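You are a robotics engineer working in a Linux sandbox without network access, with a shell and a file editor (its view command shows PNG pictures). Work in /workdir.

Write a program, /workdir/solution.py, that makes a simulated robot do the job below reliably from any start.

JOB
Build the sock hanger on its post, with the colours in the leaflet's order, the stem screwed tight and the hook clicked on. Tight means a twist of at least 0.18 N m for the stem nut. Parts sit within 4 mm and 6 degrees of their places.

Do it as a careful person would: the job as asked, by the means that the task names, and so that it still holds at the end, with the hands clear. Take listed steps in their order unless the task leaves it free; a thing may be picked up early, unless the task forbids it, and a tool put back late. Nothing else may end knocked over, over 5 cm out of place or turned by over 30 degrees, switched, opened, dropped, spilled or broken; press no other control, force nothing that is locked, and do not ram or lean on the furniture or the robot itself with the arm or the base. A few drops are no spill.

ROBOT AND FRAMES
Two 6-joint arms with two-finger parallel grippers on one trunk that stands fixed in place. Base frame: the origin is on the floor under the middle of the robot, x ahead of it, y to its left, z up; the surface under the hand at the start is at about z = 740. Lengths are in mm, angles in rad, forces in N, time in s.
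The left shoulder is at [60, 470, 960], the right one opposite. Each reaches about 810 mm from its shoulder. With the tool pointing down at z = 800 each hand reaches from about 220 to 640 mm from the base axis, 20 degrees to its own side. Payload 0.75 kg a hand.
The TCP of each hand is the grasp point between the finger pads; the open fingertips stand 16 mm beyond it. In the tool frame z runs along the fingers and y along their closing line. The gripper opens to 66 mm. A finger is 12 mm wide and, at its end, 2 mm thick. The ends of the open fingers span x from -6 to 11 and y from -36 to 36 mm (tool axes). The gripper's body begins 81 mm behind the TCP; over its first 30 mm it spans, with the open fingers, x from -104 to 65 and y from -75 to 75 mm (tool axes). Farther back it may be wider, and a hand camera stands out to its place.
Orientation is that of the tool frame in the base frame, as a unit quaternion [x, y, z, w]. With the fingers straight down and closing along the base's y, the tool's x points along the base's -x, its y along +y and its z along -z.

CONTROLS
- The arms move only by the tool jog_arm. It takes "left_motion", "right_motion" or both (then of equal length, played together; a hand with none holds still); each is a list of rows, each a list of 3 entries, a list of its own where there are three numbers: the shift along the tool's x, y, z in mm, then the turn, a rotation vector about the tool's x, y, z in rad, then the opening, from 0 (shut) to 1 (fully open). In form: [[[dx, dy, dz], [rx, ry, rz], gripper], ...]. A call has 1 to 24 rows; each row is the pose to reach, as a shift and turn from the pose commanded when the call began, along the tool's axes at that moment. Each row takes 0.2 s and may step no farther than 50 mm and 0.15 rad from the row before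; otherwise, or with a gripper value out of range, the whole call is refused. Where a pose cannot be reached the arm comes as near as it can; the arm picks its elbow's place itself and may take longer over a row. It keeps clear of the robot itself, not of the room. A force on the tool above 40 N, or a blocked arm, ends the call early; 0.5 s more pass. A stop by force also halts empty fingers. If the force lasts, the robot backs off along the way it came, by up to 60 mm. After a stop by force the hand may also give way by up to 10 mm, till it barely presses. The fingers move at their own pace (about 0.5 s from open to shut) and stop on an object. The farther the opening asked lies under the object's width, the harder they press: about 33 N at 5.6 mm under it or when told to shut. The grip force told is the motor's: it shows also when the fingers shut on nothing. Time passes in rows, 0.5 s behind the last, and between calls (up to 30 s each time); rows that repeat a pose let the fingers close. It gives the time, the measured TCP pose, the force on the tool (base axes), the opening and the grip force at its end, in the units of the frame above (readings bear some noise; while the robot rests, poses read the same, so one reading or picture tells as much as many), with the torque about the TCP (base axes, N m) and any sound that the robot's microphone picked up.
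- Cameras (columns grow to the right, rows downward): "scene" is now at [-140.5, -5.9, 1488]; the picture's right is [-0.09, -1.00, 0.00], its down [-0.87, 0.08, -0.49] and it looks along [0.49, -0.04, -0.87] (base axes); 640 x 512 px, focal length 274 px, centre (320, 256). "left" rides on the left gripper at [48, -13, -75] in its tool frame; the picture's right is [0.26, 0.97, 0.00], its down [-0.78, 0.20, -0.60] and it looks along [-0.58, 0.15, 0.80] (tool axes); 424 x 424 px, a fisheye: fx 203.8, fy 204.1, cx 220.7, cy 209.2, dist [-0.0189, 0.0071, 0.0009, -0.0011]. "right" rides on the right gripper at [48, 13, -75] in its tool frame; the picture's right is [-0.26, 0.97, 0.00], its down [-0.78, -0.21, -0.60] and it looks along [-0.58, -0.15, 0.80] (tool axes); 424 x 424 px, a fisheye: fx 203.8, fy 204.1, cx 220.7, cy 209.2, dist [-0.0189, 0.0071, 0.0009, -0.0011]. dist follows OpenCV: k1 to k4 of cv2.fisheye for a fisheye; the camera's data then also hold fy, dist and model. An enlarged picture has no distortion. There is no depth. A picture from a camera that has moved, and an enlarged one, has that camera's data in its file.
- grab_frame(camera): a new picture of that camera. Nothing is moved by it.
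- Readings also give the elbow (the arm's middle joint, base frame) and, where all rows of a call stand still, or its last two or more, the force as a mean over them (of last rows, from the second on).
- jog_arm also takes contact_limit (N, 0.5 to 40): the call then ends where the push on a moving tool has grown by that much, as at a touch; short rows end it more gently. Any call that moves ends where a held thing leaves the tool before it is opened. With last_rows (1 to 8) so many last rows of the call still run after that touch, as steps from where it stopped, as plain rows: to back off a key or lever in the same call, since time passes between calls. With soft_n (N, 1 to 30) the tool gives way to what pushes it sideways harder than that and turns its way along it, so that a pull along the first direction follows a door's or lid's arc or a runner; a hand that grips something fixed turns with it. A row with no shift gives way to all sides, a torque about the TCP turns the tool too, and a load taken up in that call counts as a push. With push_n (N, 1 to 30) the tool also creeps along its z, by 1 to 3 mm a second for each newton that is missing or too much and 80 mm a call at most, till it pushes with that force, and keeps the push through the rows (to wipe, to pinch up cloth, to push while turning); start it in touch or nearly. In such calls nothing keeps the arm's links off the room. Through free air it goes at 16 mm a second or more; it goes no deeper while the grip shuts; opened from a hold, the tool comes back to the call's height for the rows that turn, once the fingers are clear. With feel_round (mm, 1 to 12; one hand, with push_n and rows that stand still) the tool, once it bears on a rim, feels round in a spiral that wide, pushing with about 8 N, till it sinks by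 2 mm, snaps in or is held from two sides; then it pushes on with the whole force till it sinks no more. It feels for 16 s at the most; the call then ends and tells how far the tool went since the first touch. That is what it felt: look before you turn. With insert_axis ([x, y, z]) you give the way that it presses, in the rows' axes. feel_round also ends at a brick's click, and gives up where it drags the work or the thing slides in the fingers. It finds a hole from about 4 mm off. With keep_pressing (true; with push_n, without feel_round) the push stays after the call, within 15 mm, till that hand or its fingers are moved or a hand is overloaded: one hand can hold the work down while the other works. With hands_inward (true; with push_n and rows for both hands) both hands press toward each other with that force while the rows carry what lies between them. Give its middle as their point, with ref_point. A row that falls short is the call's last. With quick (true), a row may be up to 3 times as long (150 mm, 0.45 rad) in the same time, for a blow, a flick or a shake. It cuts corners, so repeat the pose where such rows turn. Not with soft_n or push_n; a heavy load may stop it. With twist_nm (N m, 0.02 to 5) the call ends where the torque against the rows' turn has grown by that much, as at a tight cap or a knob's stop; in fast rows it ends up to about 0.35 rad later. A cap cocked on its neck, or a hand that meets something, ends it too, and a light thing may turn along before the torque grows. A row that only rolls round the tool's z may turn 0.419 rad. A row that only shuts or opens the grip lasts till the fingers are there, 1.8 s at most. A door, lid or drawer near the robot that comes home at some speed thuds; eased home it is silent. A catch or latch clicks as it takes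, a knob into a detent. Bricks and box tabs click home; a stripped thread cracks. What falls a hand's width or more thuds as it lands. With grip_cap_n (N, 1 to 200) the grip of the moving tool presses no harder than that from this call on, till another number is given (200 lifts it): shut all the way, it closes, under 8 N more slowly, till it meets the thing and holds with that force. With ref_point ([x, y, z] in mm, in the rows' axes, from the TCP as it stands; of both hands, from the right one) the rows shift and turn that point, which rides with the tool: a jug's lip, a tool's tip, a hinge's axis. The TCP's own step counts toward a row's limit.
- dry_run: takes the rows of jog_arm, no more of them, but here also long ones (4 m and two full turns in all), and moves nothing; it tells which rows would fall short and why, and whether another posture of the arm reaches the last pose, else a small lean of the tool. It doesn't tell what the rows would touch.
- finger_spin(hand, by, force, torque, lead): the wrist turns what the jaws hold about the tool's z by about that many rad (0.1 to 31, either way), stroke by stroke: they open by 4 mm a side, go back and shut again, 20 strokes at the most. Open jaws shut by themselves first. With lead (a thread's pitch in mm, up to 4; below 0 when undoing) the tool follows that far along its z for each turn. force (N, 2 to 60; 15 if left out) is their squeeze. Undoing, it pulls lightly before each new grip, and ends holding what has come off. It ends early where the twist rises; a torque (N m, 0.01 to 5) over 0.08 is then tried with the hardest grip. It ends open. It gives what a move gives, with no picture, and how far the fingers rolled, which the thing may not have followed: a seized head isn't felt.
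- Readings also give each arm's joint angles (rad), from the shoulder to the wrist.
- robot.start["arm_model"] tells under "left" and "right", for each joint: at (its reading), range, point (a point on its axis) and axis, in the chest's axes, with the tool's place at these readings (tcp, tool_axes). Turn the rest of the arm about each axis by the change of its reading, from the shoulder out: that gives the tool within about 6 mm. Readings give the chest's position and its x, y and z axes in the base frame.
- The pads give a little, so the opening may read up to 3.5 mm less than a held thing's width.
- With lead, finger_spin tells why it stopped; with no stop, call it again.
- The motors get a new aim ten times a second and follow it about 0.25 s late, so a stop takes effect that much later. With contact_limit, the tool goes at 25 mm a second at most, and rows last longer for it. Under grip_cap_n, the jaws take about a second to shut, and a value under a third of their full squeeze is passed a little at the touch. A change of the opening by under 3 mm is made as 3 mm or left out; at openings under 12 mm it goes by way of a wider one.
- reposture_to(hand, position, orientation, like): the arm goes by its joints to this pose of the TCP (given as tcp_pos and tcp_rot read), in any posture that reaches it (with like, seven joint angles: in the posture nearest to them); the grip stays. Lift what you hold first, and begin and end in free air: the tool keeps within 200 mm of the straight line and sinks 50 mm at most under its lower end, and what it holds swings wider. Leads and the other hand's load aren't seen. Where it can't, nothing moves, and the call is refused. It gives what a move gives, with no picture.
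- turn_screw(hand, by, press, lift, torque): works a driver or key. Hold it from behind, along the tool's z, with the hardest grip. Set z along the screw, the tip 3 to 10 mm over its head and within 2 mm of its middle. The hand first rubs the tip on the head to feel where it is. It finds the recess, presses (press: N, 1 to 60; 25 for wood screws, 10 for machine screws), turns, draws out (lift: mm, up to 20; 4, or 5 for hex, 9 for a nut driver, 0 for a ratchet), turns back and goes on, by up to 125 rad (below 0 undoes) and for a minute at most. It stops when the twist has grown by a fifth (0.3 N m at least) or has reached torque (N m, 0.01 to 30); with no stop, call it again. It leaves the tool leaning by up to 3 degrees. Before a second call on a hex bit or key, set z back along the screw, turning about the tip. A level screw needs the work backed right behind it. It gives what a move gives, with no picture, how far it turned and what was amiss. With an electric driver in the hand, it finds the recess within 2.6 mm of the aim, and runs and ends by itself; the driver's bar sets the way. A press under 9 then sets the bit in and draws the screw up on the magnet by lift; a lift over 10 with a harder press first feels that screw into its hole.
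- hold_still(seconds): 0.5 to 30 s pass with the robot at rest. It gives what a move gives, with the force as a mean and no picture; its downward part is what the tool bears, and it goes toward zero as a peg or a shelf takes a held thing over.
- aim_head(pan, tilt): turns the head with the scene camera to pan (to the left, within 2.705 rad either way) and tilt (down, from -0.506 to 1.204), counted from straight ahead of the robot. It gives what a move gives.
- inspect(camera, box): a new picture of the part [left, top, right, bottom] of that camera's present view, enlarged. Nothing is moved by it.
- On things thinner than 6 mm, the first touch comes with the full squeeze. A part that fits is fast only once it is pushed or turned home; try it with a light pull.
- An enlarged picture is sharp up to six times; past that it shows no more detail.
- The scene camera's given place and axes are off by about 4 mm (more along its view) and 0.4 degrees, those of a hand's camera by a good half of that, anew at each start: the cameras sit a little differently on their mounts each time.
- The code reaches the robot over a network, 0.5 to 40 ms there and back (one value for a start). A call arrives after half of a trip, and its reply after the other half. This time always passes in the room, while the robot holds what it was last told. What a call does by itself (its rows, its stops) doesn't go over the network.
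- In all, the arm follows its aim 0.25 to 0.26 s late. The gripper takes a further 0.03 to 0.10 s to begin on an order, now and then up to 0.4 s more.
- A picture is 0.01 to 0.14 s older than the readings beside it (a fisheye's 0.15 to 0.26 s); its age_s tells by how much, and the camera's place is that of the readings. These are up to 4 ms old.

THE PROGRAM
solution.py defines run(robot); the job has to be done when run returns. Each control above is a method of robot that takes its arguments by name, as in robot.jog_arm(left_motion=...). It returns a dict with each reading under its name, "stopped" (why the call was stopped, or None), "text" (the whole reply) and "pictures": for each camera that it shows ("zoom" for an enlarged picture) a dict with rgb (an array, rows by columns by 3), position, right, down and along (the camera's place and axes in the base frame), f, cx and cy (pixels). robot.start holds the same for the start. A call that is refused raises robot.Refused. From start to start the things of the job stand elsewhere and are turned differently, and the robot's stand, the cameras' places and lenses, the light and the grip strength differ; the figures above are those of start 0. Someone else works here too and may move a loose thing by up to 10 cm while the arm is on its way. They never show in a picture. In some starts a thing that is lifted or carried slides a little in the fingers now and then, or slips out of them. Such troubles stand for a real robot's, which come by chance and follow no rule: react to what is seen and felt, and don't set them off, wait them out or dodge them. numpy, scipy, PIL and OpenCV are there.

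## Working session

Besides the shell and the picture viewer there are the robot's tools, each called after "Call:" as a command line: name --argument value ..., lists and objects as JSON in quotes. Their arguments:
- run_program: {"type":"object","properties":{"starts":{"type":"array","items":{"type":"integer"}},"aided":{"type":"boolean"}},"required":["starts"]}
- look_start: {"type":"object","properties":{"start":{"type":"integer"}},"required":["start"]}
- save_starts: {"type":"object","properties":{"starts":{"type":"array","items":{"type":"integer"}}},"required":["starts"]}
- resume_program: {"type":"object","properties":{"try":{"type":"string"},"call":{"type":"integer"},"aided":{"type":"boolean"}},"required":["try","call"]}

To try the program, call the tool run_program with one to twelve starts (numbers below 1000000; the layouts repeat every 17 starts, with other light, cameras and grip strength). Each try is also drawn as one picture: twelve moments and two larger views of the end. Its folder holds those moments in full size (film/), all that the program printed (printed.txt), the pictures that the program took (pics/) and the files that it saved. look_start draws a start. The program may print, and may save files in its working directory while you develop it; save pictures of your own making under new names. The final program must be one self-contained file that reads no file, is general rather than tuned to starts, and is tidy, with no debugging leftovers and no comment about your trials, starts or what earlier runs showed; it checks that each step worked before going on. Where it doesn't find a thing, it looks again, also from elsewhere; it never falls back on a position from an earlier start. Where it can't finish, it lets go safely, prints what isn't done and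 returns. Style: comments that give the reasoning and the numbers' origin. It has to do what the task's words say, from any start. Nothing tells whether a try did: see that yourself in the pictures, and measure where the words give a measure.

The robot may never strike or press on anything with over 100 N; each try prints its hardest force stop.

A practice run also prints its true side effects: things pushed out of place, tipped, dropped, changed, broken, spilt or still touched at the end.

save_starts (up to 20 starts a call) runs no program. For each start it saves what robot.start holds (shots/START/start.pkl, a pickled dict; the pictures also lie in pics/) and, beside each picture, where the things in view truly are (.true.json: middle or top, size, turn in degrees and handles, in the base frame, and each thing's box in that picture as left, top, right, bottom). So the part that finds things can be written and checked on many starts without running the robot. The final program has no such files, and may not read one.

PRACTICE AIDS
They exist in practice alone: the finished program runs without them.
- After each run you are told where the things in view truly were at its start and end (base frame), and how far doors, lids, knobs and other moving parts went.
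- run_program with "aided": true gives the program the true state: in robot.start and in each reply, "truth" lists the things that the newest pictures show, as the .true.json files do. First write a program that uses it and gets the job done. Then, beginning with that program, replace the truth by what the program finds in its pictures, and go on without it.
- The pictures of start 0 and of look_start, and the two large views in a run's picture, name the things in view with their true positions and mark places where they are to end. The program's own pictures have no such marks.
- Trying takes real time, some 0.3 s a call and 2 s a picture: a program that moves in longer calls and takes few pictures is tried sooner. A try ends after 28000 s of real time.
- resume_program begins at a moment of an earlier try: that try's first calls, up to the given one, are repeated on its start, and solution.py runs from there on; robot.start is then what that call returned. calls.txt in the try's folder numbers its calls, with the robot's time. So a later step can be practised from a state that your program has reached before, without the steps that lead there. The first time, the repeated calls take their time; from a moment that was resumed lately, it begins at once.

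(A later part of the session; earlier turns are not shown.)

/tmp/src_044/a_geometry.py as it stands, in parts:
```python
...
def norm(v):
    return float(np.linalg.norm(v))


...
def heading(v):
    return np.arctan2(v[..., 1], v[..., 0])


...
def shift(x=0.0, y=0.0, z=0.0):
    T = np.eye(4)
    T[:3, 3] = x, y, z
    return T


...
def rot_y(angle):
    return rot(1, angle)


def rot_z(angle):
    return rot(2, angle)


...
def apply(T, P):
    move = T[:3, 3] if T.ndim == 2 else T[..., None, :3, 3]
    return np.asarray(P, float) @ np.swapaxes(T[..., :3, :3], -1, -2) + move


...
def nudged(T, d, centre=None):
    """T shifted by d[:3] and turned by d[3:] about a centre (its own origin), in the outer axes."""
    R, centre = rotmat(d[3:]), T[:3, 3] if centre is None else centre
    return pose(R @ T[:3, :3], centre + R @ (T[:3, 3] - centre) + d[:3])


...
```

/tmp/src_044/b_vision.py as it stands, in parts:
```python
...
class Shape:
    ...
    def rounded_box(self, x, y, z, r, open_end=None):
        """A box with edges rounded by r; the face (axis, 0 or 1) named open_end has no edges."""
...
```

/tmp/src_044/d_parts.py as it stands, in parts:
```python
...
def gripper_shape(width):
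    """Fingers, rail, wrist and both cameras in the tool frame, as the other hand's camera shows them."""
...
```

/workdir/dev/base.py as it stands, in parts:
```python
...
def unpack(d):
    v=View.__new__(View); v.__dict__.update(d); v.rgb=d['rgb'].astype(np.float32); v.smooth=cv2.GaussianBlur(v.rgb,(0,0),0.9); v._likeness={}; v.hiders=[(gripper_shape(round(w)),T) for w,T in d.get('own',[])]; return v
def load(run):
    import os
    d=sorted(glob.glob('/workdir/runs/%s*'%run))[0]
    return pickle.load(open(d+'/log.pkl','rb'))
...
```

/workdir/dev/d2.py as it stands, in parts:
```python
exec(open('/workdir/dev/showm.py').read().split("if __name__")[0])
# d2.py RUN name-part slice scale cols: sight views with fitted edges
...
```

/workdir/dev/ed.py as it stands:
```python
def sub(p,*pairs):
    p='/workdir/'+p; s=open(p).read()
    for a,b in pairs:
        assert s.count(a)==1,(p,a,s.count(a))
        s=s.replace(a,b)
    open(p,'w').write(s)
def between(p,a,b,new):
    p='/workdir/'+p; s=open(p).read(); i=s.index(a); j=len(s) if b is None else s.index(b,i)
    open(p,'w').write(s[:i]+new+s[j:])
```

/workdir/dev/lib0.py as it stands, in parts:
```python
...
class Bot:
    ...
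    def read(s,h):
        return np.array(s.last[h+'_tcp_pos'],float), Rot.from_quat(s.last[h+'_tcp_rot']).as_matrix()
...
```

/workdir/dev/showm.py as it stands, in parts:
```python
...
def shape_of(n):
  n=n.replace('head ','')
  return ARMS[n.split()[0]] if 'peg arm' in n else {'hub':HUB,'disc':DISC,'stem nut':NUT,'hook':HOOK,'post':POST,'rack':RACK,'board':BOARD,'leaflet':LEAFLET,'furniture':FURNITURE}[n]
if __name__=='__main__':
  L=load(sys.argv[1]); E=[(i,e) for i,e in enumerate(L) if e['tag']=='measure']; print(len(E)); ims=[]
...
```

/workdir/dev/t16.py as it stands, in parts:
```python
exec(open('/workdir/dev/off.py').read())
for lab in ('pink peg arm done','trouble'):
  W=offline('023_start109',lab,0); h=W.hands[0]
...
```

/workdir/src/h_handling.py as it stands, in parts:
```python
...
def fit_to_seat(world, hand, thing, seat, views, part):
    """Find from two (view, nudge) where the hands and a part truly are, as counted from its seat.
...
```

```bash
cd /workdir; export OMP_NUM_THREADS=1 OPENBLAS_NUM_THREADS=1; cat > dev/m1.py <<'E'
# m1.py OUT RUN...: refit the logged measurements of peg arms whose true place is known, with other references
exec(open('/workdir/dev/showm.py').read().split("if __name__")[0])
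class O:
    def __init__(s, **k): s.__dict__.update(k)
def stub_shape(colour, end):
    arm = Shape(colour, 1.2); arm.top_glance = 0.2
    arm.rounded_box((-BAR_HALF, BAR_END), (-BAR_HALF, BAR_HALF), (0, BAR_TOP), 0.8)
    return arm
def cases(L):
    E = [e for e in L if e['tag'] in ('measure', 'snap')]
    i, cur = 0, []
    while i < len(E):
        e = E[i]
        if e['tag'] == 'snap':
            if 'arm done' in e['label'] and cur:
                rel = [c for c in cur if not c[0]['held']]; held = [c for c in cur if c[0]['held']]
                if rel: yield 'seated', rel[-1]
                if held and held[-1][0]['k'] == 0: yield 'caught', held[-1]
            cur = []; i += 1
        else:
            if 'peg arm' in e['name']: cur.append((e, E[i + 1]))
            i += 2
def refit(pair, variant):
    a, b = pair; things = [O(name=n, shape=shape_of(n), T=T) for n, T in a['things']]
    hub = things[1]; assert hub.name == 'hub'
    angle = np.round(heading(apply(inv(hub.T), a['centre'])) / (45 * DEG)) * 45 * DEG
    seatT = hub.T @ rot_z(angle) @ shift(SOCKET_RADIUS)
    thing = O(shape=shape_of(a['name']), T=None); refs = [hub]
    mounted = [t for t in things if 'peg arm' in t.name and t.T is not None and norm(gap(t.T, hub.T)[:3]) < 40]
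    if variant >= 2:
        for t in mounted:
            S = hub.T @ rot_z(np.round(heading(apply(inv(hub.T), t.T[:3, 3])) / (45 * DEG)) * 45 * DEG) @ shift(SOCKET_RADIUS)
            d = gap(np.eye(4), inv(S) @ t.T)
            t.T = S @ (nudged(np.eye(4), d * [0, 0, 0, 0, 1, 1]) if variant == 2 else rot_y(1.3 * DEG))
        refs += mounted
    hand = O(load=thing if a['held'] else None, at=a['own'], gripper=(gripper_shape(round(a['widths'][0])), a['own']))
    idle = O(gripper=(gripper_shape(round(a['widths'][1])), a['mate']))
    world = O(other=lambda h: idle, arms=[thing], standing=lambda *but: [(t.shape, t.T) for t in things if t.T is not None and t not in but])
    part = a['part']
    if variant and not a['held']: part = seatT @ nudged(np.eye(4), gap(np.eye(4), inv(seatT) @ part) * [0, 0, 0, 0, 1, 1])
    views = [(unpack(e['view']), np.eye(4)[e['k']]) for e in pair]
    t = time.time(); score, T, x = fit_to_seat(world, hand, thing, O(T=seatT, references=refs), views, part)
    return np.r_[len(mounted), score, gap(np.eye(4), inv(seatT) @ T) / np.repeat([1, DEG], 3), time.time() - t]
if __name__ == '__main__':
    out = []
    for run in sys.argv[2:]:
        for kind, pair in cases(load(run)):
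            out.append((run, kind, pair[0]['name'], [refit(pair, v) if v != 1 or kind == 'seated' else None for v in range(4)]))
        pickle.dump(out, open(sys.argv[1], 'wb'))
E
R=$(ls runs | grep -E "^(039|044)_"); A=$(echo "$R" | awk 'NR%2'); B=$(echo "$R" | awk 'NR%2==0'); (timeout 560 python3 dev/m1.py /tmp/m1a.pkl $A &  timeout 560 python3 dev/m1.py /tmp/m1b.pkl $B; wait); cat > /tmp/m1s.py <<'E'
import pickle, numpy as np
np.set_printoptions(precision=2, suppress=True, linewidth=200)
out=pickle.load(open('/tmp/m1a.pkl','rb'))+pickle.load(open('/tmp/m1b.pkl','rb'))
print(len({o[0] for o in out}),'runs')
for kind in ('seated','caught'):
  for lo,hi in ((1,3),(4,7)):
    for v in range(4):
        A=np.array([o[3][v] for o in out if o[1]==kind and o[3][v] is not None and lo<=o[3][v][0]<=hi])
        if len(A): print(kind,lo,hi,'v',v,len(A),'score %.2f min %.2f'%(A[:,1].mean(),A[:,1].min()),'mean',A[:,2:8].mean(0),'sd',A[:,2:8].std(0),'max',np.abs(A[:,2:5]).max(0),'t %.1f'%A[:,8].mean())
E
python3 /tmp/m1s.py
```

```text
Traceback (most recent call last):
  File "/workdir/dev/m1.py", line 48, in <module>
    out.append((run, kind, pair[0]['name'], [refit(pair, v) if v != 1 or kind == 'seated' else None for v in range(4)]))
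                                             ~~~~~^^^^^^^^^
  File "/workdir/dev/m1.py", line 42, in refit
    t = time.time(); score, T, x = fit_to_seat(world, hand, thing, O(T=seatT, references=refs), views, part)
                                   ~~~~~~~~~~~^^^^^^^^^^^^^^^^^^^^^^^^^^^^^^^^^^^^^^^^^^^^^^^^^^^^^^^^^^^^^^
  File "/workdir/src/h_handling.py", line 471, in fit_to_seat
    note('measure', view=pack(view), x=x, held=held, part=part, centre=centre, name=thing.name, k=mix.argmax(), own=own[1], mate=mate[1], widths=(hand.width, idle.width), things=[(t.name, t.T) for t in world.things if t is not thing], refs=[r.name for r in seat.references])  # DEV
                                                                                    ^^^^^^^^^^
AttributeError: 'O' object has no attribute 'name'
Traceback (most recent call last):
  File "/workdir/dev/m1.py", line 48, in <module>
    out.append((run, kind, pair[0]['name'], [refit(pair, v) if v != 1 or kind == 'seated' else None for v in range(4)]))
                                             ~~~~~^^^^^^^^^
  File "/workdir/dev/m1.py", line 42, in refit
    t = time.time(); score, T, x = fit_to_seat(world, hand, thing, O(T=seatT, references=refs), views, part)
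                                   ~~~~~~~~~~~^^^^^^^^^^^^^^^^^^^^^^^^^^^^^^^^^^^^^^^^^^^^^^^^^^^^^^^^^^^^^^
  File "/workdir/src/h_handling.py", line 471, in fit_to_seat
    note('measure', view=pack(view), x=x, held=held, part=part, centre=centre, name=thing.name, k=mix.argmax(), own=own[1], mate=mate[1], widths=(hand.width, idle.width), things=[(t.name, t.T) for t in world.things if t is not thing], refs=[r.name for r in seat.references])  # DEV
                                                                                    ^^^^^^^^^^
AttributeError: 'O' object has no attribute 'name'
Traceback (most recent call last):
  File "/tmp/m1s.py", line 3, in <module>
    out=pickle.load(open('/tmp/m1a.pkl','rb'))+pickle.load(open('/tmp/m1b.pkl','rb'))
                    ~~~~^^^^^^^^^^^^^^^^^^^^^
FileNotFoundError: [Errno 2] No such file or directory: '/tmp/m1a.pkl'
```

```bash
cd /workdir; export OMP_NUM_THREADS=1 OPENBLAS_NUM_THREADS=1; sed -i "s/thing = O(shape=shape_of(a\['name'\]), T=None)/thing = O(name='', shape=shape_of(a['name']), T=None)/; s/hand = O(load=/hand = O(width=0, load=/; s/idle = O(gripper/idle = O(width=0, gripper/; s/world = O(other/world = O(things=[], other/" dev/m1.py
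R=$(ls runs | grep -E "^(039|044)_"); A=$(echo "$R" | awk 'NR%2'); B=$(echo "$R" | awk 'NR%2==0'); (timeout 560 python3 dev/m1.py /tmp/m1a.pkl $A &  timeout 560 python3 dev/m1.py /tmp/m1b.pkl $B; wait); python3 /tmp/m1s.py
```

```text
11 runs
seated 1 3 v 0 33 score 0.74 min 0.62 mean [ 0.35  0.02  0.54 -0.27  1.18  0.03] sd [0.23 0.3  0.26 1.07 0.71 0.32] max [1.06 0.77 1.1 ] t 1.2
seated 1 3 v 1 33 score 0.74 min 0.62 mean [ 0.36  0.02  0.53 -0.26  1.19  0.03] sd [0.22 0.3  0.26 1.05 0.7  0.32] max [1.06 0.76 1.1 ] t 1.2
seated 1 3 v 2 33 score 0.74 min 0.62 mean [ 0.4   0.14  0.32 -0.28  1.14  0.17] sd [0.27 0.28 0.47 0.93 0.86 0.39] max [1.02 0.67 1.02] t 1.7
seated 1 3 v 3 33 score 0.74 min 0.61 mean [ 0.38  0.13  0.31 -0.27  1.18  0.15] sd [0.25 0.31 0.4  1.   0.81 0.37] max [1.2  0.89 0.88] t 1.7
seated 4 7 v 0 40 score 0.76 min 0.65 mean [ 0.31  0.12  0.48 -0.06  1.4  -0.04] sd [0.3  0.33 0.32 1.13 0.46 0.25] max [0.97 0.89 1.06] t 1.3
seated 4 7 v 1 40 score 0.76 min 0.65 mean [ 0.31  0.14  0.45 -0.03  1.44 -0.01] sd [0.29 0.32 0.3  1.08 0.49 0.27] max [0.9  0.83 1.06] t 1.3
seated 4 7 v 2 40 score 0.76 min 0.64 mean [0.3  0.14 0.09 0.06 1.39 0.04] sd [0.41 0.41 0.45 1.2  0.54 0.32] max [1.09 1.19 1.07] t 2.6
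seated 4 7 v 3 40 score 0.76 min 0.64 mean [0.3  0.16 0.05 0.05 1.41 0.03] sd [0.37 0.4  0.36 1.21 0.46 0.32] max [1.24 1.14 0.93] t 2.7
caught 1 3 v 0 33 score 0.74 min 0.61 mean [ 0.85 -0.12  9.01  0.03 -0.01 -0.13] sd [1.73 1.47 2.3  0.77 1.06 0.71] max [ 5.05  3.24 15.26] t 1.2
caught 1 3 v 2 33 score 0.73 min 0.53 mean [ 0.85 -0.12  9.17  0.07 -0.11 -0.16] sd [1.61 1.45 2.47 0.88 1.22 0.72] max [ 5.13  3.26 14.62] t 1.7
caught 1 3 v 3 33 score 0.74 min 0.56 mean [ 0.77 -0.12  9.18  0.09 -0.05 -0.15] sd [1.56 1.44 2.48 0.86 1.22 0.72] max [ 4.67  3.28 14.54] t 1.7
caught 4 7 v 0 40 score 0.73 min 0.55 mean [0.05 0.53 8.06 0.28 0.18 0.12] sd [1.31 1.14 2.87 0.91 1.95 0.67] max [ 3.21  2.91 13.08] t 1.2
caught 4 7 v 2 40 score 0.72 min 0.29 mean [-0.33  0.56  8.18  0.15  0.22  0.2 ] sd [1.57 1.13 3.19 1.   1.94 0.73] max [ 4.43  2.87 13.52] t 2.6
caught 4 7 v 3 40 score 0.72 min 0.24 mean [-0.34  0.53  8.09  0.1   0.41  0.14] sd [1.58 1.12 3.11 0.9  1.89 0.74] max [ 4.72  2.83 13.53] t 2.6
```

```bash
cd /workdir; export OMP_NUM_THREADS=1 OPENBLAS_NUM_THREADS=1; python3 - <<'E'
exec(open('/workdir/dev/ed.py').read())
sub('dev/m1.py', ("    return np.r_[len(mounted)", "    if a['held']: T = nudged(T, x[0], seatT[:3, 3])\n    return np.r_[len(mounted)"),
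 ("[refit(pair, v) if v != 1 or kind == 'seated' else None for v in range(4)]", "[refit(pair, v) if v in (0, 3) and kind == 'caught' else None for v in range(4)]"))
E
cat > /tmp/m2.py <<'E'
exec(open('/workdir/dev/m1.py').read().split("if __name__ == '__main__'")[0])
E=[e for e in load('044_start382') if e['tag']=='measure']
for i in (36,40,44,48,120,124,128,132,136,160,202):
    print(i,E[i]['name'],*[refit((E[i],E[i+1]),v)[1:5] for v in (0,1,3)],flush=True)
E
R=$(ls runs | grep -E "^(039|044)_"); A=$(echo "$R" | awk 'NR%2'); B=$(echo "$R" | awk 'NR%2==0'); (timeout 400 python3 dev/m1.py /tmp/m1a.pkl $A &  timeout 400 python3 dev/m1.py /tmp/m1b.pkl $B; wait); python3 /tmp/m1s.py; timeout 150 python3 /tmp/m2.py
```

```text
16 runs
caught 1 3 v 0 47 score 0.74 min 0.61 mean [ 0.51  0.24  9.91  0.11 -0.04  0.16] sd [1.13 0.62 2.11 1.14 1.06 0.89] max [ 3.75  2.19 15.03] t 1.0
caught 1 3 v 3 47 score 0.74 min 0.56 mean [0.45 0.28 9.59 0.09 0.03 0.15] sd [1.03 0.55 2.25 1.23 1.38 0.87] max [ 4.    2.08 14.36] t 1.4
caught 4 7 v 0 59 score 0.73 min 0.55 mean [ 0.23  0.33  8.9   0.24  0.28 -0.1 ] sd [0.91 0.62 2.9  1.64 1.5  0.65] max [ 3.69  2.38 14.91] t 1.0
caught 4 7 v 3 59 score 0.73 min 0.24 mean [0.18 0.3  8.5  0.11 0.21 0.01] sd [1.02 0.53 2.97 1.8  1.48 0.6 ] max [ 3.11  1.71 14.57] t 2.1
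36 green peg arm [0.78 0.7  0.96 5.75] [0.78 0.64 0.88 5.69] [0.79 0.6  1.05 5.6 ]
40 green peg arm [0.57 0.8  1.05 1.4 ] [0.55 0.83 0.81 1.36] [0.76 0.24 0.03 0.31]
44 green peg arm [0.59 0.74 1.25 1.21] [0.53 0.64 0.68 1.31] [0.56 0.69 0.68 1.41]
48 green peg arm [0.63 0.48 1.07 1.24] [0.55 0.66 0.06 1.34] [0.58 0.61 0.17 1.22]
120 pink peg arm [0.75 1.08 0.32 5.83] [0.76 0.98 0.48 5.74] [0.76 0.49 0.25 5.52]
124 pink peg arm [0.78 0.41 0.36 2.56] [ 0.78  0.14 -0.07  2.57] [0.78 0.29 0.31 0.08]
128 pink peg arm [0.76 0.13 0.07 1.71] [ 0.77  0.07 -0.15  1.72] [ 0.77  0.23 -0.    0.26]
132 pink peg arm [ 0.77 -0.02 -0.26  2.06] [ 0.77  0.07 -0.2   1.69] [ 0.76  0.61 -0.1   0.19]
136 pink peg arm [ 0.77  0.02 -0.41  2.19] [ 0.77  0.18 -0.21  1.79] [ 0.77  0.34 -0.05  0.2 ]
160 pink peg arm [ 0.77 -0.49 -0.93  2.99] [ 0.77 -0.01 -0.18  1.88] [ 0.77  0.5  -0.08  0.29]
202 pink peg arm [ 0.77 -0.5  -1.26  2.97] [ 0.77  0.06 -0.3   1.75] [ 0.76  0.59 -0.09  0.16]
```

```bash
cd /workdir && ls -la src dev | head -120 && wc -l src/*.py && diff -rq src /tmp/src_044
```

```text
dev:
total 420
drwxr-xr-x 2 agent agent  4096 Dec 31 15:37 .
drwxr-xr-x 8 agent agent  4096 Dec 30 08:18 ..
-rw-r--r-- 1 agent agent   496 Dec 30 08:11 a1.py
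-rw-r--r-- 1 agent agent  1218 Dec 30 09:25 a10.py
-rw-r--r-- 1 agent agent  1552 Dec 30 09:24 a11.py
-rw-r--r-- 1 agent agent   947 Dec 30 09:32 a12.py
-rw-r--r-- 1 agent agent   706 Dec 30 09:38 a13.py
-rw-r--r-- 1 agent agent  1699 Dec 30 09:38 a14.py
-rw-r--r-- 1 agent agent   948 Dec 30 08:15 a2.py
-rw-r--r-- 1 agent agent  1574 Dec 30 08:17 a3.py
-rw-r--r-- 1 agent agent   853 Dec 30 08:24 a4.py
-rw-r--r-- 1 agent agent   960 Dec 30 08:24 a5.py
-rw-r--r-- 1 agent agent   292 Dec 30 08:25 a6.py
-rw-r--r-- 1 agent agent  1329 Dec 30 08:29 a7.py
-rw-r--r-- 1 agent agent   546 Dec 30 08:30 a8.py
-rw-r--r-- 1 agent agent   526 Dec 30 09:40 a9.py
-rw-r--r-- 1 agent agent  4308 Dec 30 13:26 base.py
-rw-r--r-- 1 agent agent   492 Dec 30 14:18 build.py
-rw-r--r-- 1 agent agent  2009 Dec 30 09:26 calib.py
-rw-r--r-- 1 agent agent   306 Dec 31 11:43 d1.py
-rw-r--r-- 1 agent agent   444 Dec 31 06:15 d2.py
-rw-r--r-- 1 agent agent  1805 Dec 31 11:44 d3.py
-rw-r--r-- 1 agent agent  2371 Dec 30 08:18 e1.py
-rw-r--r-- 1 agent agent  3477 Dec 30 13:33 e10.py
-rw-r--r-- 1 agent agent  1747 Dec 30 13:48 e11.py
-rw-r--r-- 1 agent agent  2660 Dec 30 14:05 e12.py
-rw-r--r-- 1 agent agent  1688 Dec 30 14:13 e13.py
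-rw-r--r-- 1 agent agent  1047 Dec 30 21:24 e14.py
-rw-r--r-- 1 agent agent   954 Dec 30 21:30 e15.py
-rw-r--r-- 1 agent agent  1288 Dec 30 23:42 e16.py
-rw-r--r-- 1 agent agent   411 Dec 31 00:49 e17.py
-rw-r--r-- 1 agent agent  3659 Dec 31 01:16 e18.py
-rw-r--r-- 1 agent agent   571 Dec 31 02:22 e19.py
-rw-r--r-- 1 agent agent  2168 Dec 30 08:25 e2.py
-rw-r--r-- 1 agent agent   811 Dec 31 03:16 e20.py
-rw-r--r-- 1 agent agent   110 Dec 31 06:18 e21.py
-rw-r--r-- 1 agent agent   656 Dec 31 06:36 e22.py
-rw-r--r-- 1 agent agent  1018 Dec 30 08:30 e3.py
-rw-r--r-- 1 agent agent  1257 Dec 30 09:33 e4.py
-rw-r--r-- 1 agent agent  3350 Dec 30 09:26 e5.py
-rw-r--r-- 1 agent agent   323 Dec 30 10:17 e6.py
-rw-r--r-- 1 agent agent  2190 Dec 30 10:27 e7.py
-rw-r--r-- 1 agent agent   708 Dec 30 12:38 e8.py
-rw-r--r-- 1 agent agent  1853 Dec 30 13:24 e9.py
-rw-r--r-- 1 agent agent   331 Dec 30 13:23 ed.py
-rw-r--r-- 1 agent agent  1763 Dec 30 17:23 fake.py
-rw-r--r-- 1 agent agent  1406 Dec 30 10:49 fing.py
-rw-r--r-- 1 agent agent  2279 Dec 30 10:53 fing2.py
-rw-r--r-- 1 agent agent  1829 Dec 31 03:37 inject.py
-rw-r--r-- 1 agent agent   372 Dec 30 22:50 k1.py
-rw-r--r-- 1 agent agent  2351 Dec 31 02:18 kin.py
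-rw-r--r-- 1 agent agent  3562 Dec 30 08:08 lib0.py
-rw-r--r-- 1 agent agent  2949 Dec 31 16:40 m1.py
-rw-r--r-- 1 agent agent   601 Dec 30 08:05 mont.py
-rw-r--r-- 1 agent agent   892 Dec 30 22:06 off.py
-rw-r--r-- 1 agent agent   868 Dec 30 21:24 resume.py
-rw-r--r-- 1 agent agent  2009 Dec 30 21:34 s1.py
-rw-r--r-- 1 agent agent   326 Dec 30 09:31 see.py
-rw-r--r-- 1 agent agent   476 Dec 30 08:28 show.py
-rw-r--r-- 1 agent agent  1538 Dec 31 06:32 showm.py
-rw-r--r-- 1 agent agent   589 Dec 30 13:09 shows.py
-rw-r--r-- 1 agent agent  2914 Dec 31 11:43 spy.py
-rw-r--r-- 1 agent agent   889 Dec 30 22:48 st1.py
-rw-r--r-- 1 agent agent  1522 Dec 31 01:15 st2.py
-rw-r--r-- 1 agent agent   944 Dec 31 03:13 st3.py
-rw-r--r-- 1 agent agent  1138 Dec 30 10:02 t1.py
-rw-r--r-- 1 agent agent   596 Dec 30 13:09 t10.py
-rw-r--r-- 1 agent agent  1026 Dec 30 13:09 t11.py
-rw-r--r-- 1 agent agent   328 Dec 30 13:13 t12.py
-rw-r--r-- 1 agent agent   699 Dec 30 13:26 t13.py
-rw-r--r-- 1 agent agent   352 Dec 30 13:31 t14.py
-rw-r--r-- 1 agent agent  1681 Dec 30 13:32 t15.py
-rw-r--r-- 1 agent agent   664 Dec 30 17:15 t16.py
-rw-r--r-- 1 agent agent  1581 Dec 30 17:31 t17.py
-rw-r--r-- 1 agent agent   917 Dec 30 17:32 t18.py
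-rw-r--r-- 1 agent agent   814 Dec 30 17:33 t19.py
-rw-r--r-- 1 agent agent  1133 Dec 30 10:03 t2.py
-rw-r--r-- 1 agent agent   406 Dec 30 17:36 t20.py
-rw-r--r-- 1 agent agent   862 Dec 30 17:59 t21.py
-rw-r--r-- 1 agent agent   759 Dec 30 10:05 t3.py
-rw-r--r-- 1 agent agent  1283 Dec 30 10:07 t4.py
-rw-r--r-- 1 agent agent  1210 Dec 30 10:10 t5.py
-rw-r--r-- 1 agent agent  1143 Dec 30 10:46 t6.py
-rw-r--r-- 1 agent agent  1588 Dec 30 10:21 t7.py
-rw-r--r-- 1 agent agent   199 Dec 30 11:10 t8.py
-rw-r--r-- 1 agent agent   741 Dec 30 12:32 t9.py
-rw-r--r-- 1 agent agent  1538 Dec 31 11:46 unused.py
-rw-r--r-- 1 agent agent 69072 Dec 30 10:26 worlds.pkl

src:
total 160
drwxr-xr-x 2 agent agent  4096 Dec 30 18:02 .
drwxr-xr-x 8 agent agent  4096 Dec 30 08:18 ..
-rw-r--r-- 1 agent agent  2309 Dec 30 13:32 a_geometry.py
-rw-r--r-- 1 agent agent 25416 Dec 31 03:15 b_vision.py
-rw-r--r-- 1 agent agent 16894 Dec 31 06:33 c_arm.py
-rw-r--r-- 1 agent agent  7399 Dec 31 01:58 d_parts.py
-rw-r--r-- 1 agent agent  9261 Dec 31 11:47 e_world.py
-rw-r--r-- 1 agent agent  9128 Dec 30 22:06 f_survey.py
-rw-r--r-- 1 agent agent 13026 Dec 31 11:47 g_grasps.py
-rw-r--r-- 1 agent agent 28227 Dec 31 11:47 h_handling.py
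-rw-r--r-- 1 agent agent 15912 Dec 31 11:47 i_mounting.py
-rw-r--r-- 1 agent agent  4983 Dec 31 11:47 j_job.py
   106 src/a_geometry.py
   457 src/b_vision.py
   339 src/c_arm.py
   146 src/d_parts.py
   182 src/e_world.py
   184 src/f_survey.py
   235 src/g_grasps.py
   521 src/h_handling.py
   343 src/i_mounting.py
   125 src/j_job.py
  2638 total
```

```bash
cd /workdir && cat src/i_*.py
```

```text
# ---------------------------------------------------------------------------
# Mounting the parts
# ---------------------------------------------------------------------------

def height(seat, T):
    return float((inv(seat.T) @ T)[2, 3])


def present(world, hand, seat, attempt=0):
    """Hold the load over its seat, with the other hand watching. Returns the way in, another at each attempt."""
    thing, mate = hand.load, world.other(hand)
    costs = seat.costs(hand, [hand.grasp], world.standing(), 1.0)[:, 0]
    ways = seat.ways[np.argsort(costs)[:max(1, (costs < costs.min() + 0.9).sum())]]
    way = ways[attempt % len(ways)]
    say('way', np.argsort(costs)[attempt % len(ways)], np.sort(costs)[:len(ways)])  # DEV
    tools = way @ inv(thing.held)
    if norm((mate.at - seat.T)[:3, 3]) < 170:
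        world.park(mate)
    world.go(hand, tools[0])
    watch(world, hand, thing, way[[0, -1]], np.array([tools[0], tools[-1], tools[-1] @ shift(z=-APPROACH)]))
    return way


def take_aim(world, hand, seat, part):
    """Measure and correct until the load hangs at this pose, just clear of its seat."""
    thing = hand.load
    for turn in range(4):
        if not measure(world, hand, thing, seat, two_sides=turn > 0):
            raise Trouble(f"the cameras do not find the {thing.name} over its seat")
        slip = gap(hand.grasp.T, inv(thing.held))
        if norm(slip[:3]) > 8 or norm(slip[3:]) > 8 * DEG:    # the way in was chosen for another grasp
            hand.grasp = Grasp(inv(thing.held), hand.grasp.width, 0, hand.grasp.mounts)
            raise Trouble(f"the {thing.name} has slid in the fingers")
        target = part @ inv(thing.held)
        off = norm(gap(hand.at @ thing.held, part)[:3])
        if off > 3:
            hand.follow(hand.line(target, 6))
        hand.settle(target, 0.6)
        if turn and off < 3:
            break


def drive(hand, path, pushes=0.0):
    """Go along a path of joint angles in touch with the work."""
    stopped = hand.play(hand.leading(path)[0] + pushes)
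    if stopped:
        raise Trouble(f"the {hand.name} arm was stopped: {stopped}")


def press(hand, start, *tools):
    """Go slowly through these poses. The arm is soft: 3 mm too far presses with 2 N."""
    drive(hand, np.vstack([hand.line(T, 2, before) for before, T in zip((start,) + tools, tools)]))


def nestle(hand, seat, start):
    """Dip the lowest corner of a peg arm's tenon into the socket, draw it into the socket's corner,
    set the tenon upright there and lower it half way.

    The joints' friction would swallow moves this small, so each starts from where the last has
    really ended, and carries a push. Over 3 N would tip the bar in the pinch, or the corner would
    climb the wall.
    """
    held, axes = hand.load.held, seat.T[:3, :3]
    corner = TENON_CORNERS[apply(start, TENON_CORNERS)[:, 2].argmin()]
    out = np.sign(corner) * [1, 1, 0]
    pushes = [np.zeros(3)]

    def spot():
        return apply(hand.at @ held, corner)

    def stage(push, *targets):
        path = np.vstack([hand.line(T, 1.5, before) for before, T in zip((hand.at,) + targets, targets)])
        path = np.vstack([path, path[-1] + (path[-1] - np.vstack([hand.joints, path])[-2]) / 2])
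        ramp = np.linspace(pushes[-1], axes @ push, min(3, len(path) - 1) + 1)[1:]
        pushes.append(ramp[-1])
        drive(hand, path, [hand.pushing(q, ramp[min(k, len(ramp) - 1)], spot()) for k, q in enumerate(path)])
        say('  corner', fmt(np.r_[SOCKET_HALF - out[:2] * apply(inv(seat.T), spot())[:2], apply(inv(seat.T), spot())[2], 0, 0, 0]))  # DEV

    def depth():
        return seat.T[2, 3] - spot()[2]

    down, across = -2.5 * EZ, out * [1.5, 2.7, 0]
    stage(down, shift(z=-5.5) @ start @ inv(held))
    to_go = (out * (SOCKET_HALF + 1.5) - apply(inv(seat.T), spot())) * [1, 1, 0] - EZ
    stage(down + across, shift(*axes @ to_go) @ hand.at)
    stage(down + across, nudged(hand.at, np.r_[-1.5 * EZ, gap(hand.at @ held, seat.T)[3:]], spot()))
    stage(down + 0.4 * across, shift(z=np.clip(depth() - TENON / 2, -7, -1)) @ hand.at)
    if depth() < 7:                                       # cocked, or on the very edge: rocking frees it
        tip = apply(hand.at @ held, -TENON * EZ)
        stage(down, *[nudged(hand.at, np.r_[-0.5 * k * EZ, polar(3 * DEG * (k < 9), k * 60 * DEG)], tip)
                      for k in range(1, 10)])


def insert(world, hand, seat):
    """Lead the load into its seat, as far as it goes with a light push."""
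    thing = hand.load

    def inside():
        """Well below the rim; had it slid down outside, it would be over 12 mm off to one side."""
        x, y, z = (inv(seat.T) @ hand.at @ thing.held)[:3, 3]
        return z < seat.mouth - 5 and np.hypot(x, y) < 7

    def caught():
        """One side view tells the distance badly. So it takes a second one to overrule the joints."""
        held, felt = thing.held, inside()
        measure(world, hand, thing, seat)
        if felt and not inside() and take_post(world, world.other(hand), world.other(hand).posts):
            thing.held = held
            measure(world, hand, thing, seat)
        return inside()

    for attempt in range(5):
        way = present(world, hand, seat, attempt)
        take_aim(world, hand, seat, way[1])
        if thing in world.arms:
            nestle(hand, seat, way[1])
        else:
            press(hand, *way[1:-1] @ inv(thing.held))
        say('  deep', fmt(gap(np.eye(4), inv(seat.T) @ hand.at @ thing.held)))  # DEV
        if caught():
            break
        if thing not in world.arms:                       # a round hole can be found by feel
            hand.feel_down(3)
            if caught():
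                break
        # Straight up and with no side load, since a jammed part would lift the hub out of its cup.
        hand.relax()
        below = max(0.0, seat.mouth - height(seat, hand.at @ thing.held))
        hand.follow(hand.line(shift(z=below + 14) @ hand.at, 2.5))
    else:
        raise Trouble(f"the {thing.name} does not go into its place")
    cramped = thing in world.arms and height(seat, way[-1]) > 1   # the fingers have no room lower down
    to_go = height(seat, hand.at @ thing.held) - height(seat, way[-1])
    press(hand, hand.at, shift(z=-to_go - (0 if cramped else 4)) @ hand.at)
    thing.mounted = True
    thing.T = shift(z=max(0.0, height(seat, hand.at @ thing.held)) - height(seat, way[-1])) @ way[-1]


def choose(world, thing, grasps):
    """The best suited hand and grasp for a mounted part. That hand gets ready, and the other makes room."""
    costs = [pick_costs(hand, thing.T, grasps, world.standing(thing)) for hand in world.hands]
    h, k = np.unravel_index(np.argmin(costs), np.shape(costs))
    if np.isinf(costs[h][k]):
        raise Trouble(f"no hand can get at the {thing.name} in its place")
    hand, grasp = world.hands[h], grasps[k]
    world.park(world.other(hand))
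    hand.opening = grasp.width and grasp.width + PICK_GAP
    return hand, grasp


def come_over(world, thing, seat, grasps):
    """Bring a hand 12 mm above one of these grasps of a mounted part, and measure there. Returns both."""
    hand, grasp = choose(world, thing, grasps)
    above = shift(z=12) @ thing.T @ grasp.T
    world.go(hand, above @ shift(z=-30))
    hand.follow(hand.line(above, 10))
    watch(world, hand, thing, thing.T[None], np.array([above, thing.T @ grasp.T, above @ shift(z=-APPROACH)]))
    measure(world, hand, thing, seat)
    hand.settle(shift(z=12) @ thing.T @ grasp.T, 1.0)
    return hand, grasp


def seen_home(world, hand, thing, seat, tolerance):
    seen = measure(world, hand, thing, seat)
    say('  seated', thing.name, seen, fmt(gap(np.eye(4), inv(seat.T) @ thing.T)))  # DEV
    return seen and height(seat, thing.T) < tolerance


def press_home(world, hand, thing, seat):
    """A bar or disc that stands proud would hold the nut up: press it down with shut fingertips."""
    if hand.load is thing:
        let_go(hand)
    pokes, tolerance = (DISC_POKES, 2.0) if thing is world.disc else (ARM_POKES, 1.2)
    for overshoot in (6, 10, 16):
        if seen_home(world, hand, thing, seat, tolerance):
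            return
        hand = come_over(world, thing, seat, pokes)[0]
        above = hand.at
        press(hand, above, shift(z=-12 - height(seat, thing.T) - overshoot) @ above)
        hand.follow(hand.line(above, 10))
        hand.back_off(25)
    if not seen_home(world, hand, thing, seat, tolerance):
        raise Trouble(f"the {thing.name} is not all the way down")


def seat_hub(world):
    """The hub sits loosely in a cup 10 mm deep. If it has got onto the rim, lift it back in by its stud.

    Both are octagons with about 2 degrees of play, so each attempt turns the hub a little differently.
    """
    hub, home = world.hub, world.post.T
    places = [(thing, thing.T) for thing in world.things if thing is hub or thing.mounted]

    def note_at(T):
        for thing, place in places:
            thing.T = T @ inv(home) @ place

    def upright(T):
        return angle_between(T[:3, 2], EZ) < 4 * DEG      # with one edge on the rim it leans by 9 degrees

    for twist in (0, 2, -2, 4, -4, 0):
        for hand in world.hands:
            world.park(hand)
        view = world.look(apply(home, HUB.corners), 15)
        fit = locate(HUB, home, spread([15, 15, 0.5], 3), [view], world.standing(hub, world.post)[1:], 45, 6)
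        say('hanger', '%.2f' % fit.score, fit.points, fmt(gap(home, fit.T))); note('sight', view=pack(view), T=fit.T, guess=home, name='head hub')  # DEV
        if fit.score > FAINT and norm(gap(home, fit.T)[:3]) < 4 and upright(fit.T):
            return
        try:
            note_at(pose(fit.T[:3, :3], view.on_level(view.project(fit.T[:3, 3]), HUB_LEVEL + 8)))
            hand, grasp = choose(world, hub, STUD_GRASPS)
            T = sight(world, hand, hub, hub.T, hub.T @ grasp.T @ shift(z=-APPROACH), [8, 8, 6], [6, 6, 3])
            if T is None:
                raise Trouble("the hub is not on its post")
            if T[2, 3] < home[2, 3] + 4 and upright(T):
                return
            held = close_on(hand, T, grasp)
            if held is not None:
                above = shift(z=16) @ home @ rot_z(twist * DEG) @ inv(held)
                press(hand, hand.at, shift(z=16 + home[2, 3] - T[2, 3]) @ hand.at, above)
                hand.settle(above)
                press(hand, above, shift(z=-7) @ above)
                hand.feel_down(4)
                hand.relax()
                let_go(hand)
        finally:
            note_at(home)
    raise Trouble("the hub does not sit in its cup")


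PITCH, THREAD = 1.25, 8.0     # an M8 thread; the nut takes it up over the last 8 mm
TIGHT = 0.18 + 0.05           # the twist asked for (N m), and what a reading of it may be off
STROKE_STEP = 8 * DEG         # just under the most that one row may turn


def plan_stroke(world, nut):
    """The hand and the tool's poses for the longest clockwise stroke round the nut.

    No hand reaches the nut from straight above, so the tool leans and swings round it.
    """
    turns, best = np.arange(2 * np.pi, -2 * np.pi, -STROKE_STEP), (None, [])
    for hand, grasp in itertools.product(world.hands, SCREW_GRASPS):
        tools = nut.T @ rot_z(turns) @ grasp.T
        q = hand.joints_for(tools)
        able = (hand.room(tools) > 0.08) & (hand.room(tools @ shift(z=-40)) > -0.05) & (q[:, 4] > 0.4)
        able[1:] &= np.abs(np.diff(q, axis=0)).max(1) < 0.45
        able[able] = hand_clearance(hand, tools[able], grasp.width + 18, world.standing(nut)) > 6
        for ok, run in itertools.groupby(range(len(turns)), able.item):
            run = list(run)
            if ok and len(run) > len(best[1]):
                best = hand, tools[run]
    if len(best[1]) < 5:
        raise Trouble("no hand can turn the stem nut")
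    return best


def stroke(hand, nut, tools, steps, force):
    """Swing through the tool's poses in so many steps, and give the torque about the vertical after each.

    The hand keeps the height that it has and bears down, so that the thread takes and the hub,
    which sits loosely in its cup, is not lifted.
    """
    level = shift(z=(hand.at - tools[0])[2, 3])
    for part in np.array_split(hand.joints_for(level @ tools[1:]), steps):
        drive(hand, part, [hand.pushing(q, -force * EZ, nut.T[:3, 3]) for q in part])
        yield hand.told("wrist_torque")[2]


def screw_tight(world, hand, nut, seat):
    """Screw the nut down stroke by stroke, the last of them in small steps, until it is tight."""
    if hand.load is nut:
        let_go(hand)
    left = height(seat, nut.T) if measure(world, hand, nut, seat) else 0.0
    nut.T = seat.T @ shift(z=THREAD / 2)
    hand, tools = plan_stroke(world, nut)
    steps, wide = len(tools) - 1, 2 * NUT_RADIUS + 18
    lead = PITCH * steps * STROKE_STEP / (2 * np.pi)
    world.park(world.other(hand))
    hand.opening = wide
    world.go(hand, tools[0] @ shift(z=-40))
    hand.follow(hand.line(tools[0], 10))
    say('stroke', hand.name, len(tools), 'lean %.0f' % (angle_between(tools[0][:3, 2], -EZ) / DEG), 'left %.1f' % left)  # DEV
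    # The torque that is read has the joints' friction in it, alike in every stroke. An empty stroke tells it.
    frictions = list(stroke(hand, nut, tools, steps, 0))
    say('  frictions', np.array(frictions))  # DEV
    for _ in range(int((THREAD + 3) / lead)):
        drive(hand, hand.joints_for(tools[-2::-1]))
        hand.settle(tools[0], 2.0, 3)
        hand.grip(0)
        if not hand.shut_on(2 * NUT_RADIUS):
            raise Trouble("the fingers missed the stem nut")
        left, twists = left - lead, [0.0]
        z0 = (hand.at - tools[0])[:3, 3]  # DEV
        idle = frictions if left < 1 else frictions[-1:]
        for torque, friction in zip(stroke(hand, nut, tools, len(idle), 6), idle):
            twists.append(torque - friction)
            if min(twists[-2:]) > TIGHT:                  # two readings, since one alone may be a stray
                break
        say('  twists %.1f' % left, np.array(twists[1:]), hand.width, z0, (hand.at - tools[-1])[:3, 3], hand.told('force'))  # DEV
        hand.relax()
        hand.grip(wide)
        if min(twists[-2:]) > TIGHT:
            break
    else:
        raise Trouble("the stem nut does not come tight")
    nut.T = seat.T
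    hand.back_off(30)
    watch(world, hand, nut, nut.T[None], hand.at[None])
    if not seen_home(world, hand, nut, seat, 2.0):
        raise Trouble("the stem nut is not down on the disc")
    nut.T = seat.T
    print(f"The stem nut is down, and tightened with {twists[-1]:.2f} N m.")


def push_until_click(hand, seat, give):
    """Push down ever harder, until the click or until the fingers have slid by give mm; then let go."""
    q, z = hand.joints, hand.at[2, 3]
    for force in range(6, 31, 3):                         # a push fit takes 5 to about 25 N
        stopped = hand.bear(q, -force * EZ, seat.T[:3, 3])
        say('  push', force, hand.at[:3, 3] - hand.pose_at(q)[:3, 3], hand.told('force'), hand.width)  # DEV
        if stopped or hand.link.reply.get("heard") or hand.at[2, 3] < z - give:
            break
    hand.relax()
    let_go(hand)


def click_on(world, hand, hook, seat):
    """A pinch on the cap slides at about 20 N. If that is too little, the fingers stand on the cap."""
    def clicked():
        return seen_home(world, hand, hook, seat, 3.0) and "snap" in world.link.heard

    if hand.load is hook:
        push_until_click(hand, seat, 3.5)
    if not clicked():
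        hand, grasp = come_over(world, hook, seat, SHOULDER_GRASPS)
        hand.follow(hand.line(shift(z=2) @ hook.T @ grasp.T, 5))
        hand.grip(0)
        press(hand, hand.at, shift(z=-5) @ hand.at)
        push_until_click(hand, seat, 8)
        if not clicked():
            raise Trouble("the hook has not clicked on")
```

```bash
cd /workdir && cat src/j_*.py
```

```text
# ---------------------------------------------------------------------------
# The job, and getting over mishaps
# ---------------------------------------------------------------------------

MISHAPS = (Trouble, ValueError, IndexError, TypeError, cv2.error)     # a picture without the thing can upset a fit


def regroup(world, keep=True):
    """After a mishap: get both hands clear of the work, and keep or set down what they still hold."""
    world.link.call("hold_still", seconds=1)
    for hand in world.hands:
        if hand.load and hand.shut_on(hand.grasp.width) and not hand.load.mounted:
            hand.follow(hand.line(raised(hand, hand.at, 25), 8))
        else:
            let_go(hand)
    for hand in world.hands:
        if hand.load is None:
            world.park(hand)
    for hand in world.hands:
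        if hand.load and not keep:
            set_aside(world, hand)
            world.park(hand)
    if world.surveyed and not world.disc.mounted and not any(hand.load for hand in world.hands):
        seat_hub(world)


def persist(world, step, *arguments):
    """Do a step, and after a mishap take it up again from the state that things are then in.

    After every second mishap the part is set down, to be looked at and taken afresh.
    """
    for mishaps in range(6):
        try:
            for hand in world.hands:
                hand.leave()
            if mishaps:
                regroup(world, keep=mishaps % 2 == 1)
            return step(world, *arguments)
        except MISHAPS as trouble:
            say('TROUBLE', trouble, '' if isinstance(trouble, Trouble) else traceback.format_exc()); snap(world, 'trouble')  # DEV
            if mishaps == 5:
                raise
            print(f"Trying again, since {trouble}.")


def mount(world, thing, seat, finish):
    """Bring a part into its seat, unless it is there already, and finish it off."""
    hand = world.hands[0]
    fallen = sighting(world, thing, head_views(world)) if thing.mounted else None
    if fallen is not None:
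        thing.T, thing.mounted = fallen, False
    if not thing.mounted:
        hand = fetch(world, thing, seat)
        world.link.heard = ""
        insert(world, hand, seat)
    finish(world, hand, thing, seat)
    snap(world, thing.name + ' done')  # DEV


def pair_off(world, colour, angle):
    """Both arms of a colour, each with the socket that it is the easier to bring to.

    The one nearer the hub goes first, since it may stand in the other's way.
    """
    arms = [arm for arm in world.arms if arm.shape is ARMS[colour]]
    for arm in arms:
        if arm.T is None:
            find(world, arm)
    arms.sort(key=lambda arm: norm(apply(arm.T, BAR_END / 2 * EX) - world.hub.T[:3, 3]))
    seats = [arm_seat(world, angle + turn, world.standing(*arms)) for turn in (0, np.pi)]

    def cost(order):
        plans = [plan_for(world, arm, seat) for arm, seat in zip(arms, order)]
        return sum(plan.cost if plan else 100 for plan in plans)

    return zip(arms, min((seats, seats[::-1]), key=cost))


def top_parts(world):
    """Disc, nut and hook in the leaflet's order, each with its seat and what finishes it off."""
    hub, disc, nut, level = world.hub, world.disc, world.nut, BOSS_TOP + DISC_TOP
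    return [(disc, peg_seat(world, BOSS_TOP, STUD_TOP, 0, [hub, *world.arms]), press_home),
            (nut, peg_seat(world, level, STUD_TOP, THREAD, [disc, hub]), screw_tight),
            (world.hook, peg_seat(world, level + NUT_COLLAR, level + NUT_TOP, 2, [nut, disc]), click_on)]


def build(world, done):
    colours, world.surveyed = persist(world, survey), True
    snap(world, 'surveyed', colours=colours)  # DEV
    for thing, seat, _ in top_parts(world):
        persist(world, clear_away, thing, seat)
    for arm, goal in rack_moves(world, colours):
        persist(world, drag_rack, arm, goal)
    for colour, angle in colours:
        for arm, seat in persist(world, pair_off, colour, angle):
            persist(world, mount, arm, seat, press_home)
            done.append(arm)
    persist(world, seat_hub)
    for thing, seat, finish in top_parts(world):
        persist(world, mount, thing, seat, finish)
        done.append(thing)


def withdraw(world):
    """Set down whatever is still held, and take both hands away."""
    if any(hand.load for hand in world.hands):
        regroup(world, keep=False)
    for hand in world.hands:
        world.park(hand)


def run(robot):
    robot = Counted(robot)  # DEV
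    world, done = World(robot), []
    WORLD.append(world)  # DEV
    for step, arguments in ((build, [done]), (functools.partial(persist, step=withdraw), [])):
        try:
            step(world, *arguments)
        except MISHAPS as trouble:
            print(f"Giving up, since {trouble}.")
    missing = [thing.name for thing in world.parts if thing not in done]
    print("Not done: " + ", ".join(missing) if missing else "The sock hanger is built.")
    say('END', missing); save()  # DEV
```

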